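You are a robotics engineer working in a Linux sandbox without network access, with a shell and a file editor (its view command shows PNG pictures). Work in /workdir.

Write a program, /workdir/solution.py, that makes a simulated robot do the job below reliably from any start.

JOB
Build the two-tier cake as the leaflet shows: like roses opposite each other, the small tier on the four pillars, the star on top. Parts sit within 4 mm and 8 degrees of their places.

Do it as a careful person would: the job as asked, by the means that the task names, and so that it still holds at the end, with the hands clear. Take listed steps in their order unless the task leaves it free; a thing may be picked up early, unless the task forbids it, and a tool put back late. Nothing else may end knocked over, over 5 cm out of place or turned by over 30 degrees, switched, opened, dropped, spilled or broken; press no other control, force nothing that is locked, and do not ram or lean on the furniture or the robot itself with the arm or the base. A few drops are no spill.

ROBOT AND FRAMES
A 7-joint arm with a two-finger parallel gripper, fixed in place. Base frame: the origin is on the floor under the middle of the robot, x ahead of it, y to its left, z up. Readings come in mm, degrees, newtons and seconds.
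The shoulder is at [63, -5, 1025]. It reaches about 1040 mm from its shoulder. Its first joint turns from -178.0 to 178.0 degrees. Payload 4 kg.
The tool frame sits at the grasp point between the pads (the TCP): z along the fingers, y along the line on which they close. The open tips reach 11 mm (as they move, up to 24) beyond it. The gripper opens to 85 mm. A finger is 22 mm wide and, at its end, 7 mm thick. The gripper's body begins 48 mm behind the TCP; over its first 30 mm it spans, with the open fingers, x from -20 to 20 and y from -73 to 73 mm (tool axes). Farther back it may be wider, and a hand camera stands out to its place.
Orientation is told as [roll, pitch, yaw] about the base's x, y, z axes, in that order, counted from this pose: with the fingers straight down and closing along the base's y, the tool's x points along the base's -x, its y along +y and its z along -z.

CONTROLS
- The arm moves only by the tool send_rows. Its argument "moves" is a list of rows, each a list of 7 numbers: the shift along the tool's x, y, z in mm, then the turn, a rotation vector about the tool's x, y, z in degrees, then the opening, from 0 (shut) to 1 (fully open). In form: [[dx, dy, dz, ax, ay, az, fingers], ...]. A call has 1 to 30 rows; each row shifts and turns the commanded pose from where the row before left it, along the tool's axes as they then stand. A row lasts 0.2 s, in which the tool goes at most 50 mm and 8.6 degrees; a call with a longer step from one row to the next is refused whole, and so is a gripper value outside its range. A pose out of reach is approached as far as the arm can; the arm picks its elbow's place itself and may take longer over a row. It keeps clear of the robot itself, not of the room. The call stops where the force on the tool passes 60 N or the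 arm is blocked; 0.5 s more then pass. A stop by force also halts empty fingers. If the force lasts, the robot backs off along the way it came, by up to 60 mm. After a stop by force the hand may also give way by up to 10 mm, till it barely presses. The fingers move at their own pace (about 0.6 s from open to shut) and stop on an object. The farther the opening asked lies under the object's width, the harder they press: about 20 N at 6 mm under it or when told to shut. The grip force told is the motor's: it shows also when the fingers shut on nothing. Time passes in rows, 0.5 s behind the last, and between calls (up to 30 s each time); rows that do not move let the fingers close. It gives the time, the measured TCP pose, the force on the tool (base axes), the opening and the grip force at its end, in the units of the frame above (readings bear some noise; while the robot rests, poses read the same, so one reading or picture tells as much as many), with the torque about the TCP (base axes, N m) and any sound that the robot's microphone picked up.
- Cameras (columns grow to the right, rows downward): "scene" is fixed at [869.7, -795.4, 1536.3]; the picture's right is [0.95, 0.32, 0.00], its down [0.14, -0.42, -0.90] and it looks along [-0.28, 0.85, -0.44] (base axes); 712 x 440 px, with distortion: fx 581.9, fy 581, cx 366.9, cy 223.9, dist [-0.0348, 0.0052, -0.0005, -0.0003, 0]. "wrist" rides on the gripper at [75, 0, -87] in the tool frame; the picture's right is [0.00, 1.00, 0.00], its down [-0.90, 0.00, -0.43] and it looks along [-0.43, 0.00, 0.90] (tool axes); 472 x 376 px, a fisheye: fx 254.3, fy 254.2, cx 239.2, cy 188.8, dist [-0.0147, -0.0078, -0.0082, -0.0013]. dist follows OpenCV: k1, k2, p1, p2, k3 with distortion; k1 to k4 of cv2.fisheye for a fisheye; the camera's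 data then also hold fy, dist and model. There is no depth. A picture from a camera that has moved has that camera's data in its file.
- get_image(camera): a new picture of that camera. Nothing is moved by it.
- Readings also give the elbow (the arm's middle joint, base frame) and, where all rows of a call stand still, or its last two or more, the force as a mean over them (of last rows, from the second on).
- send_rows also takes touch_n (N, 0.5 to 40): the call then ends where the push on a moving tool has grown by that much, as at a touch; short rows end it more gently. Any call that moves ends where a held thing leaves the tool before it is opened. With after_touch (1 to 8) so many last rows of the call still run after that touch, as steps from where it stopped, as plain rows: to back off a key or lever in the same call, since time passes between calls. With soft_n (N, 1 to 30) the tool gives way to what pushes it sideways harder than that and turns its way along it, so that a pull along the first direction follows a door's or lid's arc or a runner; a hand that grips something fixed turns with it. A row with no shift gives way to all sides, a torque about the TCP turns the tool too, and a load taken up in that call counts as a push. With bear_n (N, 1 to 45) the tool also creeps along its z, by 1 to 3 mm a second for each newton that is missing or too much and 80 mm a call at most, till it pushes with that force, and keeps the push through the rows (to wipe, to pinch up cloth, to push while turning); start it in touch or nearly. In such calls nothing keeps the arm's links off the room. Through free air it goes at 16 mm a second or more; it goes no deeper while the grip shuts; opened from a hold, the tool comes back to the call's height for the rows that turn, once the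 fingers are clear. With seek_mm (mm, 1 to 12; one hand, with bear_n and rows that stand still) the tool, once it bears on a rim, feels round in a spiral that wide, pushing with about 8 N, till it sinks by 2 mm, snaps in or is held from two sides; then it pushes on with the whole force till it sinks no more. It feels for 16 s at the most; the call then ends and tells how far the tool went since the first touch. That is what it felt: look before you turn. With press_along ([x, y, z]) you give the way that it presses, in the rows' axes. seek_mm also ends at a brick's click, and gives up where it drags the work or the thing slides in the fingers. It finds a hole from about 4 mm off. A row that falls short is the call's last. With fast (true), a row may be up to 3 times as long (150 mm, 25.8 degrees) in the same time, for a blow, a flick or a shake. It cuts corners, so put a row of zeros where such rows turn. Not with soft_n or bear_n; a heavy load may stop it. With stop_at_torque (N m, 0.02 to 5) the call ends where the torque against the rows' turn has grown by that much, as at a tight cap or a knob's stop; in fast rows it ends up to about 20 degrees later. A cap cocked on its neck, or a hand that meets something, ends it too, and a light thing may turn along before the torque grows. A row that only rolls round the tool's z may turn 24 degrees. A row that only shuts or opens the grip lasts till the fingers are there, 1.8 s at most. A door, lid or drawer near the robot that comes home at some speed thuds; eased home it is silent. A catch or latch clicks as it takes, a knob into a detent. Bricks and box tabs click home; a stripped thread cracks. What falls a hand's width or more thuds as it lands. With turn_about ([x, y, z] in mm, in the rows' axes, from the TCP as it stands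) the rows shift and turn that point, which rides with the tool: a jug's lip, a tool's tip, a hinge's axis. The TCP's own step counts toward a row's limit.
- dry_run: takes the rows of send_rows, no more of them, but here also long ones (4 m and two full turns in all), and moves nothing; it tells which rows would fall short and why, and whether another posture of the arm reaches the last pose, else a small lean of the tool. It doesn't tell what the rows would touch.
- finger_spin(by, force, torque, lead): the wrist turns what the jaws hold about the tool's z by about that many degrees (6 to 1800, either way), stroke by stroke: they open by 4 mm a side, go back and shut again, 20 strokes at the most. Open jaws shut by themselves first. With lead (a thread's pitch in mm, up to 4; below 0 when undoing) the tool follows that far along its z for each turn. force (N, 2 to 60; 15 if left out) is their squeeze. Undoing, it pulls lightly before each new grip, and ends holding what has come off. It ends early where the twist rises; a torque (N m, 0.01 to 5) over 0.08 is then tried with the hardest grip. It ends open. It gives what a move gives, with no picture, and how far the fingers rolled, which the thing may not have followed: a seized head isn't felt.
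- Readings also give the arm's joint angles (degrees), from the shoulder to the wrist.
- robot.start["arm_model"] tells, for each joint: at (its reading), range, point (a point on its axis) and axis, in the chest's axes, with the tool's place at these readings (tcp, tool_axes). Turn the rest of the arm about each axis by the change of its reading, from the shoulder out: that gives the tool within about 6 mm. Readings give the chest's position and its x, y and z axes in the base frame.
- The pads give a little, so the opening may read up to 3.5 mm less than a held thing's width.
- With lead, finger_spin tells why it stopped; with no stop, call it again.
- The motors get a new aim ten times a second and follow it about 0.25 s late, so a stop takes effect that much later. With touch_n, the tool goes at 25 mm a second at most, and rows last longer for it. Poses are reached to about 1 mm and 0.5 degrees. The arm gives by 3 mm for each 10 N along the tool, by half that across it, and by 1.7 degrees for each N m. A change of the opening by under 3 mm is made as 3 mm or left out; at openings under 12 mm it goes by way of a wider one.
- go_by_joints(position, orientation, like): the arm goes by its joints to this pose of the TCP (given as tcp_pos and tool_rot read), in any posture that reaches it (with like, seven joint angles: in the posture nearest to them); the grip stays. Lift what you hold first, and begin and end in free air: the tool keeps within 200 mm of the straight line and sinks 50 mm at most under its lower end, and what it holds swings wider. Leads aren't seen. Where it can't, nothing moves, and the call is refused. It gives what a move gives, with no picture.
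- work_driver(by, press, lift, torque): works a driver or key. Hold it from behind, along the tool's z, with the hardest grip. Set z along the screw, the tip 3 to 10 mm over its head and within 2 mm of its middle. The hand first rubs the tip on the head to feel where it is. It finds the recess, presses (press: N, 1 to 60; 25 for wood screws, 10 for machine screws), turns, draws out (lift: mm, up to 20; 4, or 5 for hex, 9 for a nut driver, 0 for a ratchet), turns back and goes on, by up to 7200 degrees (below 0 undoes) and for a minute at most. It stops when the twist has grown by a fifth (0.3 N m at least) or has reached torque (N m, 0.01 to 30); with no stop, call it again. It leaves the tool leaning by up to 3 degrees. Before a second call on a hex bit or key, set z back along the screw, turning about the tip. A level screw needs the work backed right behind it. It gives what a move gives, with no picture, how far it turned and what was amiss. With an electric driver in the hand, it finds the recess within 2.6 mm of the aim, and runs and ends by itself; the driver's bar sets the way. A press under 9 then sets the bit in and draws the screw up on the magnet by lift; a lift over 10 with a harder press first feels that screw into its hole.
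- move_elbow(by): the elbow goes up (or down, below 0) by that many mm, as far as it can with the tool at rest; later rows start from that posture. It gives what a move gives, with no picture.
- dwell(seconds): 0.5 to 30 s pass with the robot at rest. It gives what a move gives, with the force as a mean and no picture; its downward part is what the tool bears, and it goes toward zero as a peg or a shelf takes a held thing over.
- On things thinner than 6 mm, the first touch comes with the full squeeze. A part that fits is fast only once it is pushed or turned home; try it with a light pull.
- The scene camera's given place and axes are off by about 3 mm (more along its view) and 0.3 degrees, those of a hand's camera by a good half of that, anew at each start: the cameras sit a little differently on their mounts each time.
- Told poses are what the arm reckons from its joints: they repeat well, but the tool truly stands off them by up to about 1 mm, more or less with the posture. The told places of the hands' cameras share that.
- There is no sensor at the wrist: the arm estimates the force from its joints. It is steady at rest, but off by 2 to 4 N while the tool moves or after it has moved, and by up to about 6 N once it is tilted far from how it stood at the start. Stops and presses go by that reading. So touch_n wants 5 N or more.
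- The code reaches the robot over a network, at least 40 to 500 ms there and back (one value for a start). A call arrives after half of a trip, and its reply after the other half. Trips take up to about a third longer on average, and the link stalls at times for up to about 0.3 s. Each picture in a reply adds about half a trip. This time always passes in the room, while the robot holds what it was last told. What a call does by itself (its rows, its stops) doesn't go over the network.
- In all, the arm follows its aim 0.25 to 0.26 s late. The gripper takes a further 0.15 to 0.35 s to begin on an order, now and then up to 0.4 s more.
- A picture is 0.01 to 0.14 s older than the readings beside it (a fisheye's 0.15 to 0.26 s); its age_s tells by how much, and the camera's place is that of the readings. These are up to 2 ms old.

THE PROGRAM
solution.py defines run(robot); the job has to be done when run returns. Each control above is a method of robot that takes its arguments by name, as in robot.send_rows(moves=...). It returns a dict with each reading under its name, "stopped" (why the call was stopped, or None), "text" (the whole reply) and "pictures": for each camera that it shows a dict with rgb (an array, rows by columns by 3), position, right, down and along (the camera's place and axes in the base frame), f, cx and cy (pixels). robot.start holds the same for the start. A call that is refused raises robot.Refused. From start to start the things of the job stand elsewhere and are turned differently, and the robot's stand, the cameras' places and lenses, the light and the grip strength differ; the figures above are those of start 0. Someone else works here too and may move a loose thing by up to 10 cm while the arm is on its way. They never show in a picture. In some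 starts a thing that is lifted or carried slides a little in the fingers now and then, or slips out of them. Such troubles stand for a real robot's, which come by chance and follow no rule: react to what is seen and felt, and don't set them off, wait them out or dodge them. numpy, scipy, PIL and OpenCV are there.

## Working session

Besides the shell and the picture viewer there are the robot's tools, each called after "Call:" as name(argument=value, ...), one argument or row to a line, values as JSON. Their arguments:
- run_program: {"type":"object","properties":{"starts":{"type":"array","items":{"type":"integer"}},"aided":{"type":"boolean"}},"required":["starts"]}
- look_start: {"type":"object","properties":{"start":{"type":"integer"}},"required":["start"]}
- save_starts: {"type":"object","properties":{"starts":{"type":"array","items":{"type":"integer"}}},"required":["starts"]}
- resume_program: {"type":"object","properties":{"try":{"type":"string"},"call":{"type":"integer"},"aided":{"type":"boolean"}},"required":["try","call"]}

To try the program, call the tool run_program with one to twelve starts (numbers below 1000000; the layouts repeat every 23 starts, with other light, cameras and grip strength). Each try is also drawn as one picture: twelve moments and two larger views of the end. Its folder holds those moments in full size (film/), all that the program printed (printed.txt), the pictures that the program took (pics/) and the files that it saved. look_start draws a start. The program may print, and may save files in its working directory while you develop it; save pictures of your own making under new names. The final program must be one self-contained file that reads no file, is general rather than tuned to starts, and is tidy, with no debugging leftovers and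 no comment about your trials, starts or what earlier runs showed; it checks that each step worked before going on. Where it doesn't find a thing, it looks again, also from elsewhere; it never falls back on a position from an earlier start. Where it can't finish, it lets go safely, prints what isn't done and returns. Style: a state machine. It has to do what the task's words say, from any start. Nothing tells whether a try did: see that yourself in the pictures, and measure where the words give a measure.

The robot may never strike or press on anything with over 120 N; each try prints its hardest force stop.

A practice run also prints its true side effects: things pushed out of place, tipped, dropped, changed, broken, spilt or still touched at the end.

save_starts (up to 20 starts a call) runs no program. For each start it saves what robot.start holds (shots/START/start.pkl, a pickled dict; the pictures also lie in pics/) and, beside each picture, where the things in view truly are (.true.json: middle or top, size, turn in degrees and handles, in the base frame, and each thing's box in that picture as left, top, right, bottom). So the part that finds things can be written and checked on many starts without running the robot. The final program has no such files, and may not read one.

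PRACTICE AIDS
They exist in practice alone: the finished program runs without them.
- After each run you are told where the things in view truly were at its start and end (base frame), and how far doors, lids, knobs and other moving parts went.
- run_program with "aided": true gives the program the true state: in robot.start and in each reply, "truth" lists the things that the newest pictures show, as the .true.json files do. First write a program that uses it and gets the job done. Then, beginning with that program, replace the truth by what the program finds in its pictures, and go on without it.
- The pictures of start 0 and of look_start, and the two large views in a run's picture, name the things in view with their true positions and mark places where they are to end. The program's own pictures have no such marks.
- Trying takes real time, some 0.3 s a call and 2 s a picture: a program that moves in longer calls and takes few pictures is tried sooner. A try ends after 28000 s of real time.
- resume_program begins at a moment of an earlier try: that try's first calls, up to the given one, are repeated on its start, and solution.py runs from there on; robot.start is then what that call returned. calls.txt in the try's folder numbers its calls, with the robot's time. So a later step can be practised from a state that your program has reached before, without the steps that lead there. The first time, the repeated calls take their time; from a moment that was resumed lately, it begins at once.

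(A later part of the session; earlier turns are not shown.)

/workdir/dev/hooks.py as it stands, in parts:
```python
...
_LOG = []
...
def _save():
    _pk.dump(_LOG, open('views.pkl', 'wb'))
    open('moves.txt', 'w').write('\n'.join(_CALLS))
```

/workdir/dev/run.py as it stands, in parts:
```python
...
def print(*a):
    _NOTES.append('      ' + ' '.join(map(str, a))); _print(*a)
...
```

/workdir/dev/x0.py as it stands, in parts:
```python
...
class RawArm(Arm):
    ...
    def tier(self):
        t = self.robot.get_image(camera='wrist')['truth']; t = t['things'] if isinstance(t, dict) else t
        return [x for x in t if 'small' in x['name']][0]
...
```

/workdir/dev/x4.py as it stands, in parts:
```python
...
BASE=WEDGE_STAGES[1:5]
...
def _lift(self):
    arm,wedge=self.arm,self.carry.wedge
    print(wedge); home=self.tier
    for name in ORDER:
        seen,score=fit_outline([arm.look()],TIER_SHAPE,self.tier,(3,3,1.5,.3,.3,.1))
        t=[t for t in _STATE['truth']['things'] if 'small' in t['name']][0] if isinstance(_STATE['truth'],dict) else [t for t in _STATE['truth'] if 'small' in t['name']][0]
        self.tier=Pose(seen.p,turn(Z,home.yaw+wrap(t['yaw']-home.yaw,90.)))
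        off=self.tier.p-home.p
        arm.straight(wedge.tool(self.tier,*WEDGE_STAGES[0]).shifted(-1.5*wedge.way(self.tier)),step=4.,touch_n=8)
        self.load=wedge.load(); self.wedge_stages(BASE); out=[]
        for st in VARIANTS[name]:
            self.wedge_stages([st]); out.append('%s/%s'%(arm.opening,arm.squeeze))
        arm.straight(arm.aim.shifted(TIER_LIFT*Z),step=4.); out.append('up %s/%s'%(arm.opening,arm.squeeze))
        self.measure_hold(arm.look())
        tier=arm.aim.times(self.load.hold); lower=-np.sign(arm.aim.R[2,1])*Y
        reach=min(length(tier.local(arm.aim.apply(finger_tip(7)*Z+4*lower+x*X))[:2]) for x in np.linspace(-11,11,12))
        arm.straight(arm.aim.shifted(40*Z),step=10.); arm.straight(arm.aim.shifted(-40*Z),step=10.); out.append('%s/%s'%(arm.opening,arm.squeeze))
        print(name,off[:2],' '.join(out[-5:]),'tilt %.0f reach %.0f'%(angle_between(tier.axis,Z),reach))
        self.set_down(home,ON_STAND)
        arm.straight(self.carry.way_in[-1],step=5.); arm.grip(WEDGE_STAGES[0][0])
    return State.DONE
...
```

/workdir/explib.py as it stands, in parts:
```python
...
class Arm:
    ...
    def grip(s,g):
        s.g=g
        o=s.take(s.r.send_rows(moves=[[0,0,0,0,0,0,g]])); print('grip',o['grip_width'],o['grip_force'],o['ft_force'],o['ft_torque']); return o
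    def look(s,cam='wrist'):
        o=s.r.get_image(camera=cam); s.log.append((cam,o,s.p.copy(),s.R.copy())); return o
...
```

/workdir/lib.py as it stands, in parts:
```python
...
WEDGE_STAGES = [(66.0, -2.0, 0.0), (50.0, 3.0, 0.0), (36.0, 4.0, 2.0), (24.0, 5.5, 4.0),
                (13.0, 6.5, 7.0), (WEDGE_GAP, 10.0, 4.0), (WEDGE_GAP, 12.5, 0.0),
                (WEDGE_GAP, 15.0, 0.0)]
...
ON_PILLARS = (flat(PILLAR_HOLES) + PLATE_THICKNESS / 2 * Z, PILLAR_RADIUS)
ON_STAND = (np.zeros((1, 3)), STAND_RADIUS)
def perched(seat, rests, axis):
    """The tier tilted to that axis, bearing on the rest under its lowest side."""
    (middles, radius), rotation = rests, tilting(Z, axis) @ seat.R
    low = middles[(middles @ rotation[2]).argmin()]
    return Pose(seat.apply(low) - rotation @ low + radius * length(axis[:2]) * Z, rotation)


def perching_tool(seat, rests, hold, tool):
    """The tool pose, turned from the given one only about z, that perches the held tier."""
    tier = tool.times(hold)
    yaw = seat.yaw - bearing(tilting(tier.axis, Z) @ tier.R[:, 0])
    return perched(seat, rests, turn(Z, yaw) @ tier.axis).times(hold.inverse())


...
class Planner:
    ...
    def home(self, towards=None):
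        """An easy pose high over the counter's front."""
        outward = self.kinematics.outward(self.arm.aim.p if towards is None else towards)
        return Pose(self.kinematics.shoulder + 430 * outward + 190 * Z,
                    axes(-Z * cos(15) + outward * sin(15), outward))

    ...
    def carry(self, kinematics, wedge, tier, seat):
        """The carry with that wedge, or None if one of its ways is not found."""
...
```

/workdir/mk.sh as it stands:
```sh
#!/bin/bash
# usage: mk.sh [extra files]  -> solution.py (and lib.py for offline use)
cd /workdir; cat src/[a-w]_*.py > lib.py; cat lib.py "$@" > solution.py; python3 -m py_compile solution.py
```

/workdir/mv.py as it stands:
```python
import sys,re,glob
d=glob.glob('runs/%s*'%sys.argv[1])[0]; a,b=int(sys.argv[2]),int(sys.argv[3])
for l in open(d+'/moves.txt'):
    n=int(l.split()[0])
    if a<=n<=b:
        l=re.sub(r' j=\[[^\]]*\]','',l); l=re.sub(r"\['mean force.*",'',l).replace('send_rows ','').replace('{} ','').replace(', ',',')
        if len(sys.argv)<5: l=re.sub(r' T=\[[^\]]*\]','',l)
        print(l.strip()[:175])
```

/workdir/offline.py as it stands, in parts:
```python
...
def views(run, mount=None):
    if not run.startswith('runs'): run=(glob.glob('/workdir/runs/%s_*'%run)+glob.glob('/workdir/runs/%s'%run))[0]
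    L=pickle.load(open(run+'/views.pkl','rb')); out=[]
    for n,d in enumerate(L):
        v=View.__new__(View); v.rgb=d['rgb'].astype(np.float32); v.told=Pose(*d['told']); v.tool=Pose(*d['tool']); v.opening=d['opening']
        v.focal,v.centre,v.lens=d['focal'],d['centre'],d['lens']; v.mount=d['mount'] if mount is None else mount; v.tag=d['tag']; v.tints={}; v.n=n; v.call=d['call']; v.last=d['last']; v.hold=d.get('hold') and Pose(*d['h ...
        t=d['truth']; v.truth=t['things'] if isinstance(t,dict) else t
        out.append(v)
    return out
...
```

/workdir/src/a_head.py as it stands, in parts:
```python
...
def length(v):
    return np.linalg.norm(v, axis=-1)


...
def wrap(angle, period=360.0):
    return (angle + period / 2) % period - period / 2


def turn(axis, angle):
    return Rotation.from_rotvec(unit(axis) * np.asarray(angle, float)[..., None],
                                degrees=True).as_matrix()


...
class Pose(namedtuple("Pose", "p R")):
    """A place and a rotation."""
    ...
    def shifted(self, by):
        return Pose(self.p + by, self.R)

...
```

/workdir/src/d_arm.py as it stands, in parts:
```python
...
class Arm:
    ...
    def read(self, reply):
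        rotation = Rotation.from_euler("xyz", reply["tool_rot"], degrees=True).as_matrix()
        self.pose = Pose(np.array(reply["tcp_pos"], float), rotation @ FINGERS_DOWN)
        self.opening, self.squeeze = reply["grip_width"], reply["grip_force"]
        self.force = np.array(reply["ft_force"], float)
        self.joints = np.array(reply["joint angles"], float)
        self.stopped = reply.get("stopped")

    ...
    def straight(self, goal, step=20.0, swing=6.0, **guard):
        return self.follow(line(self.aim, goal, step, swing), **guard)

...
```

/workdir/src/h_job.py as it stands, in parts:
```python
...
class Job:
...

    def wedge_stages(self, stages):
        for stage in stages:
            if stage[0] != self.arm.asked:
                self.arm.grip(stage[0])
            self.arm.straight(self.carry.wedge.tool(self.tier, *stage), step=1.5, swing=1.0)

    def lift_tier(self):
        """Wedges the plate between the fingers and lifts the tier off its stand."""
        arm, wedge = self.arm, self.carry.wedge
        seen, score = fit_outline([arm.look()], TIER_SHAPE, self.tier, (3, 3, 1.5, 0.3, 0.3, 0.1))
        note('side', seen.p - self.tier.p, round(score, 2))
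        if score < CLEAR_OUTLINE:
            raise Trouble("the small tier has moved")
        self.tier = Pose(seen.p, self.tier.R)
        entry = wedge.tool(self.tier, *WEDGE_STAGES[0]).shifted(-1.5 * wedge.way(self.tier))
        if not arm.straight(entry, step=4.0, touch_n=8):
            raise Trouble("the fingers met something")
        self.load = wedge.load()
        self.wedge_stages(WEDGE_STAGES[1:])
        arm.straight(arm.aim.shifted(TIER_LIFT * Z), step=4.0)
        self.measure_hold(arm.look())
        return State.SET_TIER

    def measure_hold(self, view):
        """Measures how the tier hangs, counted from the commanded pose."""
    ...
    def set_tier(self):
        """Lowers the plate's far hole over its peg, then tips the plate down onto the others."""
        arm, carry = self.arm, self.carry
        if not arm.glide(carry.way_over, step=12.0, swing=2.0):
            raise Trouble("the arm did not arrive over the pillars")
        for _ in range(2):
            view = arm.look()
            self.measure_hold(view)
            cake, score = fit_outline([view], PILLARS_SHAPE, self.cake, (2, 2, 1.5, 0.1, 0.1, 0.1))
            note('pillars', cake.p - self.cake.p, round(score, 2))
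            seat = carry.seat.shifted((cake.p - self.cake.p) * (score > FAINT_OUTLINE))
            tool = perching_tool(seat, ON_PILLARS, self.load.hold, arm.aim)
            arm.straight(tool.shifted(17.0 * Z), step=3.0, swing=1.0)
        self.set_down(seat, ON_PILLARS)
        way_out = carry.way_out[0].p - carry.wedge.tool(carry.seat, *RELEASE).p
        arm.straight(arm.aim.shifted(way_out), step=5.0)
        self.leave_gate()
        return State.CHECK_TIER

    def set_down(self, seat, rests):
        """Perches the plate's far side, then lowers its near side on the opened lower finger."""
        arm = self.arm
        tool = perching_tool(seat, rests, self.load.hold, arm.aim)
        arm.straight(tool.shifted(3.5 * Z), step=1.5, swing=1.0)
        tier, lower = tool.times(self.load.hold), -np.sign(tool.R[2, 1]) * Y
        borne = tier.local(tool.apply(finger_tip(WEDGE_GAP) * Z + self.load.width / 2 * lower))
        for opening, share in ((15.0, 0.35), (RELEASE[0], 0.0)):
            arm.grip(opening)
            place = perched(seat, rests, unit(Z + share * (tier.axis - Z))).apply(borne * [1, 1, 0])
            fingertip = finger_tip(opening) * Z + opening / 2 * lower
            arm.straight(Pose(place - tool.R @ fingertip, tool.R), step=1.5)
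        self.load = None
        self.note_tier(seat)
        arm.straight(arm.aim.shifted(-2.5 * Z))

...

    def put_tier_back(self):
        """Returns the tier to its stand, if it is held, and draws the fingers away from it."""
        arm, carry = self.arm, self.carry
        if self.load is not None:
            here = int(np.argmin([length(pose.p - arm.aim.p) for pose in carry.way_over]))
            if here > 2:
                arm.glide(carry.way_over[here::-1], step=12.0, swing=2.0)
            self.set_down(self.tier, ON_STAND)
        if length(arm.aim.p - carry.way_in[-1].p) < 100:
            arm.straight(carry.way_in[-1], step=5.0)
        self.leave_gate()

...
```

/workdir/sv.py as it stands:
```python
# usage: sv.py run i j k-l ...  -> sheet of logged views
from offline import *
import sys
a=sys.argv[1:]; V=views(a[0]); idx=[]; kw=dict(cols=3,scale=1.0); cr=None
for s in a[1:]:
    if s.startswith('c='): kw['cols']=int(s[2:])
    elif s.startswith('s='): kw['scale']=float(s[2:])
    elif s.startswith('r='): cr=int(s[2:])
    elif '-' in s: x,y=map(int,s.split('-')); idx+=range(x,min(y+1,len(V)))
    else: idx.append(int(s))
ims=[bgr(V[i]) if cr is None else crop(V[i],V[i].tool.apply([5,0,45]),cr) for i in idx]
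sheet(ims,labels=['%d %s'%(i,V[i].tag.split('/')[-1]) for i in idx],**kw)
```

View /workdir/runs/043_start16/film.png

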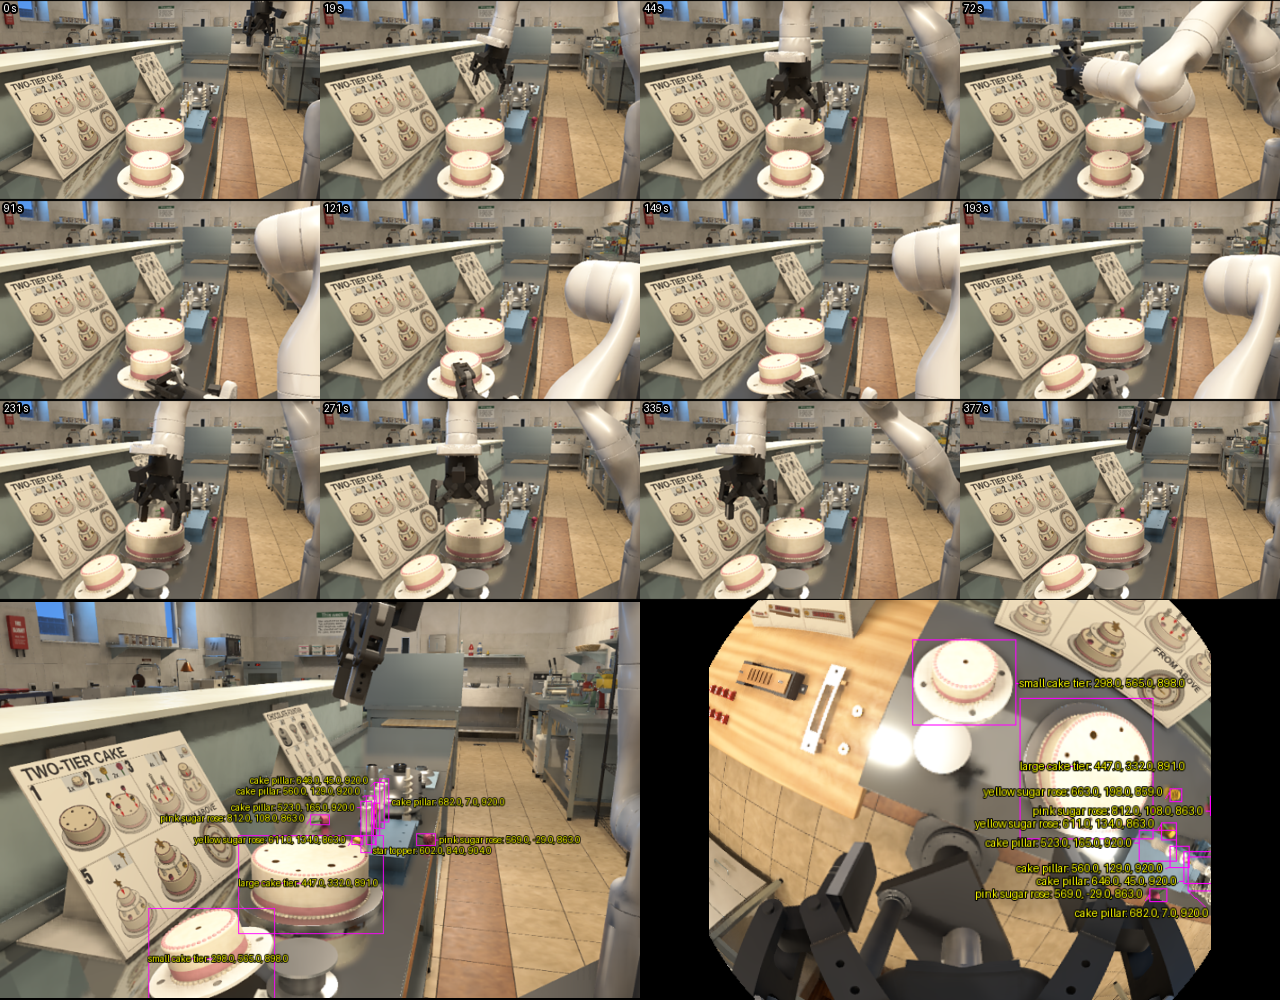

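```bash
cd /workdir && python3 - <<'EOF'
def sub(s,a,b):
    assert s.count(a)==1,(s.count(a),a)
    return s.replace(a,b)
p='src/h_job.py'; s=open(p).read()
s=sub(s,'''            self.set_down(self.tier, ON_STAND)
''','''            self.unwedge()
''')
s=sub(s,'''    def put_tier_back(self):''','''    def unwedge(self):
        """Perches the tier on its stand and opens the fingers stage by stage."""
        arm = self.arm
        planned, tool = (perching_tool(self.tier, ON_STAND, load.hold, arm.aim)
                         for load in (self.carry.wedge.load(), self.load))
        arm.straight(tool.shifted(2 * Z), step=1.5, swing=1.0)
        self.wedge_stages(self.tier.shifted((tool.p - planned.p) * [1, 1, 0]), WEDGE_STAGES[4::-1])
        self.load = None

    def put_tier_back(self):''')
s=sub(s,'def wedge_stages(self, stages):','def wedge_stages(self, tier, stages):')
s=sub(s,'self.carry.wedge.tool(self.tier, *stage), step=1.5','self.carry.wedge.tool(tier, *stage), step=1.5')
s=sub(s,'self.wedge_stages(WEDGE_STAGES[1:])','self.wedge_stages(self.tier, WEDGE_STAGES[1:])')
s=sub(s,'self.set_down(seat, ON_PILLARS)','self.set_down(seat)')
s=sub(s,'def set_down(self, seat, rests):','def set_down(self, seat):')
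s=sub(s,'perching_tool(seat, rests, self.load.hold, arm.aim)','perching_tool(seat, ON_PILLARS, self.load.hold, arm.aim)')
s=sub(s,'perched(seat, rests, unit','perched(seat, ON_PILLARS, unit')
open(p,'w').write(s)

p='dev/x4.py'; s=open(p).read()
s=sub(s,"home=self.tier\n","home=self.tier; y0=None\n")
s=sub(s,"        self.tier=Pose(seen.p,turn(Z,home.yaw+wrap(t['yaw']-home.yaw,90.)))\n","        y0=t['yaw'] if y0 is None else y0\n        self.tier=Pose(seen.p,home.R)\n        if length(seen.p-home.p)>9 or score<.3: print('off',seen.p-home.p,score); break\n")
s=sub(s,"self.wedge_stages(BASE)","self.wedge_stages(self.tier,BASE)")
s=sub(s,"self.wedge_stages([st])","self.wedge_stages(self.tier,[st])")
s=sub(s,"print(name,off[:2],","print(name,off[:2],t['yaw']-y0,")
s=sub(s,"        self.set_down(home,ON_STAND)\n","        self.tier=home; self.unwedge()\n")
s=sub(s,"; arm.grip(WEDGE_STAGES[0][0])","")
s=sub(s,"        self.measure_hold(arm.look())\n","        try: self.measure_hold(arm.look())\n        except Trouble: break\n")
open(p,'w').write(s)

p='dev/hooks.py'; s=open(p).read()
s=sub(s,"    _pk.dump(_LOG, open('views.pkl', 'wb'))\n","    for i in range(0, len(_LOG), 60): _pk.dump(_LOG[i:i + 60], open('views%02d.pkl' % (i // 60), 'wb'))\n")
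open(p,'w').write(s)
p='offline.py'; s=open(p).read()
s=sub(s,"L=pickle.load(open(run+'/views.pkl','rb')); out=[]","L=sum([pickle.load(open(f,'rb')) for f in sorted(glob.glob(run+'/views*.pkl'))],[]); out=[]")
open(p,'w').write(s)
EOF
./mk.sh dev/hooks.py dev/x4.py dev/run.py
```

```text
(no output)
```

Call:
run_program(
  starts=[13,0],
  aided=true,
)

```text
start 13: the program ran to its end; ended at 300 s after 175 calls; force stops 0; side effects: none; picture: runs/044_start13/film.png
truly, at the start (base frame, mm): large cake tier middle [383.0, 329.0, 891.0], turned 142.0 degrees; small cake tier middle [185.0, 503.0, 921.0], turned -45.0 degrees; cake pillar middle [488.0, 201.0, 920.0], turned -45.0 degrees; pink sugar rose middle [634.0, 249.0, 863.0], turned 108.0 degrees; cake pillar middle [525.0, 164.0, 920.0], turned -45.0 degrees; pink sugar rose middle [549.0, 205.0, 863.0], turned -109.0 degrees; cake pillar middle [611.0, 80.0, 920.0], turned -45.0 degrees; yellow sugar rose middle [459.0, 85.0, 863.0], turned -146.0 degrees; cake pillar middle [646.0, 42.0, 920.0], turned -45.0 degrees; yellow sugar rose middle [588.0, 16.0, 880.0], turned -45.0 degrees; star topper middle [567.0, 120.0, 904.0], turned -45.0 degrees
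truly, at the end (base frame, mm): large cake tier middle [383.0, 329.0, 891.0], turned 142.0 degrees; small cake tier middle [189.0, 488.0, 921.0], turned -30.0 degrees; cake pillar middle [488.0, 201.0, 920.0], turned -45.0 degrees; pink sugar rose middle [634.0, 249.0, 863.0], turned 108.0 degrees; cake pillar middle [525.0, 164.0, 920.0], turned -45.0 degrees; pink sugar rose middle [549.0, 205.0, 863.0], turned -109.0 degrees; cake pillar middle [611.0, 80.0, 920.0], turned -45.0 degrees; yellow sugar rose middle [459.0, 85.0, 863.0], turned -146.0 degrees; cake pillar middle [646.0, 42.0, 920.0], turned -45.0 degrees; yellow sugar rose middle [588.0, 16.0, 880.0], turned -45.0 degrees; star topper middle [567.0, 120.0, 904.0], turned -45.0 degrees; thumb nut middle [-32.0, 598.0, 745.0], turned 45.0 degrees; stamp frame middle [-46.0, 711.0, 755.0], turned 45.0 degrees
Wedge(angle=np.float64(339.0), offset=53, side=1)
E [0.1 0.8] 0.0 8.1/0.9 9.1/6.5 9.6/8.2 up 9.9/8.8 9.9/9.2 tilt 16 reach 54
D [1.  3.3] 2.0 13.3/0.7 13.3/0.5 7.3/10.4 up 7.3/10.8 7.5/11.7 tilt 10 reach 55
C [0.4 2. ] 3.0 12.7/0.8 12.7/0.8 5.7/12.0 up 5.7/11.8 5.7/12.4 tilt 6 reach 54
B [2.  5.8] 4.0 9.6/3.8 9.9/4.5 7.5/13.9 up 7.5/13.2 7.5/12.9 tilt 14 reach 56
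off [  3.6 -12.2   0.4] 0.5244459872032247

start 0: the program ran to its end; ended at 609 s after 386 calls; force stops 0; side effects: none; picture: runs/044_start0/film.png
truly, at the start (base frame, mm): large cake tier middle [472.0, 375.0, 891.0], turned -41.0 degrees; small cake tier middle [256.0, 503.0, 921.0], turned -45.0 degrees; cake pillar middle [559.0, 201.0, 920.0], turned -45.0 degrees; pink sugar rose middle [568.0, 54.0, 863.0], turned -121.0 degrees; cake pillar middle [595.0, 164.0, 920.0], turned -45.0 degrees; pink sugar rose middle [688.0, 231.0, 863.0], turned -135.0 degrees; cake pillar middle [682.0, 80.0, 920.0], turned -45.0 degrees; yellow sugar rose middle [714.0, 163.0, 863.0], turned 116.0 degrees; cake pillar middle [717.0, 42.0, 920.0], turned -45.0 degrees; yellow sugar rose middle [659.0, 16.0, 880.0], turned -45.0 degrees; star topper middle [638.0, 120.0, 904.0], turned -45.0 degrees
truly, at the end (base frame, mm): large cake tier middle [472.0, 375.0, 891.0], turned -41.0 degrees; small cake tier middle [273.0, 521.0, 921.0], turned -35.0 degrees; cake pillar middle [559.0, 201.0, 920.0], turned -45.0 degrees; pink sugar rose middle [568.0, 54.0, 863.0], turned -121.0 degrees; cake pillar middle [595.0, 164.0, 920.0], turned -45.0 degrees; pink sugar rose middle [688.0, 231.0, 863.0], turned -135.0 degrees; cake pillar middle [682.0, 80.0, 920.0], turned -45.0 degrees; yellow sugar rose middle [714.0, 163.0, 863.0], turned 116.0 degrees; cake pillar middle [717.0, 42.0, 920.0], turned -45.0 degrees; yellow sugar rose middle [659.0, 16.0, 880.0], turned -45.0 degrees; star topper middle [638.0, 120.0, 904.0], turned -45.0 degrees; thumb nut middle [103.0, 661.0, 745.0], turned 45.0 degrees; stamp frame middle [25.0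, 711.0, 755.0], turned 45.0 degrees
Wedge(angle=np.float64(261.0), offset=-3, side=1)
E [ 2.7 -2.3] 0.0 7.4/0.7 9.0/3.0 9.8/4.0 up 11.3/9.8 11.7/9.6 tilt 21 reach 57
D [2.5 2.3] 0.0 13.3/1.2 13.3/0.8 8.2/10.4 up 8.6/10.9 9.0/11.8 tilt 15 reach 58
C [1.7 0.5] 1.0 13.3/1.0 13.3/0.5 7.4/9.7 up 8.2/10.3 8.6/11.1 tilt 14 reach 57
B [1.3 0.5] 1.0 10.1/0.7 10.1/0.5 9.0/10.0 up 9.0/10.3 9.0/10.7 tilt 15 reach 55
A [2.1 1.3] 1.0 7.0/0.6 8.6/2.3 5.9/10.3 up 6.2/10.1 6.2/10.4 tilt 7 reach 56
E [0.9 0.3] 1.0 8.6/0.5 9.0/2.9 9.4/2.0 up 11.7/9.9 11.7/10.2 tilt 23 reach 58
D [3.8 3.6] 2.0 13.3/0.7 13.3/0.7 8.2/9.4 up 9.4/11.7 9.4/12.3 tilt 19 reach 58
C [3.1 3. ] 2.0 13.7/0.3 13.7/1.0 8.2/10.3 up 8.6/10.3 8.6/11.2 tilt 14 reach 57
B [ 0.2 -0.4] 3.0 10.5/0.8 10.5/0.6 9.0/9.2 up 9.0/10.1 9.4/10.5 tilt 15 reach 55
A [1.7 2. ] 3.0 6.6/1.8 8.6/5.8 9.0/7.5 up 10.1/11.8 10.1/11.4 tilt 19 reach 57
E [2.9 2.4] 3.0 7.4/1.5 9.0/3.1 9.8/4.7 up 11.7/11.7 11.7/11.1 tilt 24 reach 58
off [ 7.2 10.9  1. ] 0.4253659976018313
```

```bash
cd /workdir && python3 mv.py 044_start13 152 175 | sed 's/ None.*//'; grep -h "^      side" runs/03[345]*/notes.txt runs/042*/notes.txt | awk '{printf "%s ",$NF}'; python3 sv.py 044_start13 20-22 c=3
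```

```text
152 n=5 t=263.0 p=[162.7,436.4,918.1] r=[85.6,5.7,23.9] F=[-2.7,1.5,-3.0] w=13.3 g=0.2
153 n=1 t=264.4 p=[162.7,436.4,917.9] r=[85.6,5.7,23.9] F=[-2.8,1.4,-3.1] w=8.8 g=0.2
154 n=7 t=266.4 p=[163.2,436.6,921.1] r=[88.9,1.8,24.1] F=[-2.5,1.5,-4.1] w=8.8 g=0.2
155 n=4 t=267.9 p=[163.9,437.3,923.8] r=[90.1,0.1,24.1] F=[-1.3,2.3,-4.7] w=9.6 g=3.8
156 n=4 t=269.4 p=[164.1,438.2,927.3] r=[90.0,0.2,24.1] F=[-1.4,3.1,-5.5] w=9.9 g=4.5
157 n=1 t=270.8 p=[164.3,438.1,926.7] r=[89.6,0.6,24.2] F=[-2.4,1.4,-2.6] w=7.5 g=14.4
158 n=3 t=272.0 p=[164.3,438.0,924.8] r=[89.6,0.5,24.2] F=[-1.9,1.2,-3.1] w=7.5 g=13.9
159 n=7 t=274.1 p=[164.0,437.8,947.6] r=[89.9,0.1,24.1] F=[-2.7,1.1,-6.4] w=7.5 g=13.2
161 n=5 t=276.2 p=[164.1,437.4,987.8] r=[89.9,0.1,24.1] F=[-2.1,-0.5,-6.8] w=7.5 g=13.1
162 n=5 t=277.9 p=[164.0,437.9,947.8] r=[89.9,0.1,24.1] F=[-3.3,1.6,-6.0] w=7.5 g=12.9
163 n=18 t=282.2 p=[158.8,428.6,925.7] r=[89.9,0.1,24.1] F=[-1.6,1.6,-4.5] w=7.5 g=13.3
164 n=1 t=283.5 p=[158.8,428.6,925.7] r=[89.9,0.1,24.2] F=[-2.4,0.2,-2.1] w=13.3 g=1.0
165 n=9 t=285.9 p=[159.2,429.2,916.8] r=[85.7,5.5,23.9] F=[-2.3,1.0,-3.3] w=13.3 g=0.7
166 n=1 t=287.3 p=[159.3,429.3,917.0] r=[85.7,5.4,23.8] F=[-1.6,1.6,-4.2] w=24.4 g=0.6
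167 n=5 t=288.9 p=[159.3,429.3,920.3] r=[87.5,3.5,24.0] F=[-1.7,0.2,-4.3] w=24.4 g=0.0
168 n=1 t=290.2 p=[159.5,429.4,919.9] r=[87.9,3.3,24.0] F=[-1.1,0.4,-4.3] w=36.9 g=1.0
169 n=3 t=291.5 p=[159.2,430.0,922.8] r=[88.8,1.8,24.0] F=[-2.2,0.2,-4.3] w=36.9 g=0.3
170 n=1 t=292.8 p=[159.4,430.2,922.6] r=[88.8,1.8,24.0] F=[-1.7,1.2,-4.3] w=49.7 g=0.3
171 n=5 t=294.5 p=[158.1,431.2,927.5] r=[90.3,0.3,24.0] F=[-1.3,0.8,-4.0] w=49.9 g=0.2
172 n=1 t=295.8 p=[158.1,431.2,927.6] r=[90.1,-0.2,24.0] F=[-1.4,0.8,-1.9] w=66.0 g=0.0
173 n=4 t=297.2 p=[156.0,433.9,928.1] r=[90.1,-0.1,24.0] F=[-1.8,-0.5,-2.7] w=66.0 g=1.1
174 n=10 t=300.1 p=[173.3,394.0,927.9] r=[90.1,-0.1,24.0] F=[-3.0,0.7,-2.3] w=66.0 g=0.0
0.55 0.56 0.54 0.54 0.54 0.53 0.58 0.56 0.56 0.53 0.59 0.55 0.58 0.57 0.56 0.52 
```

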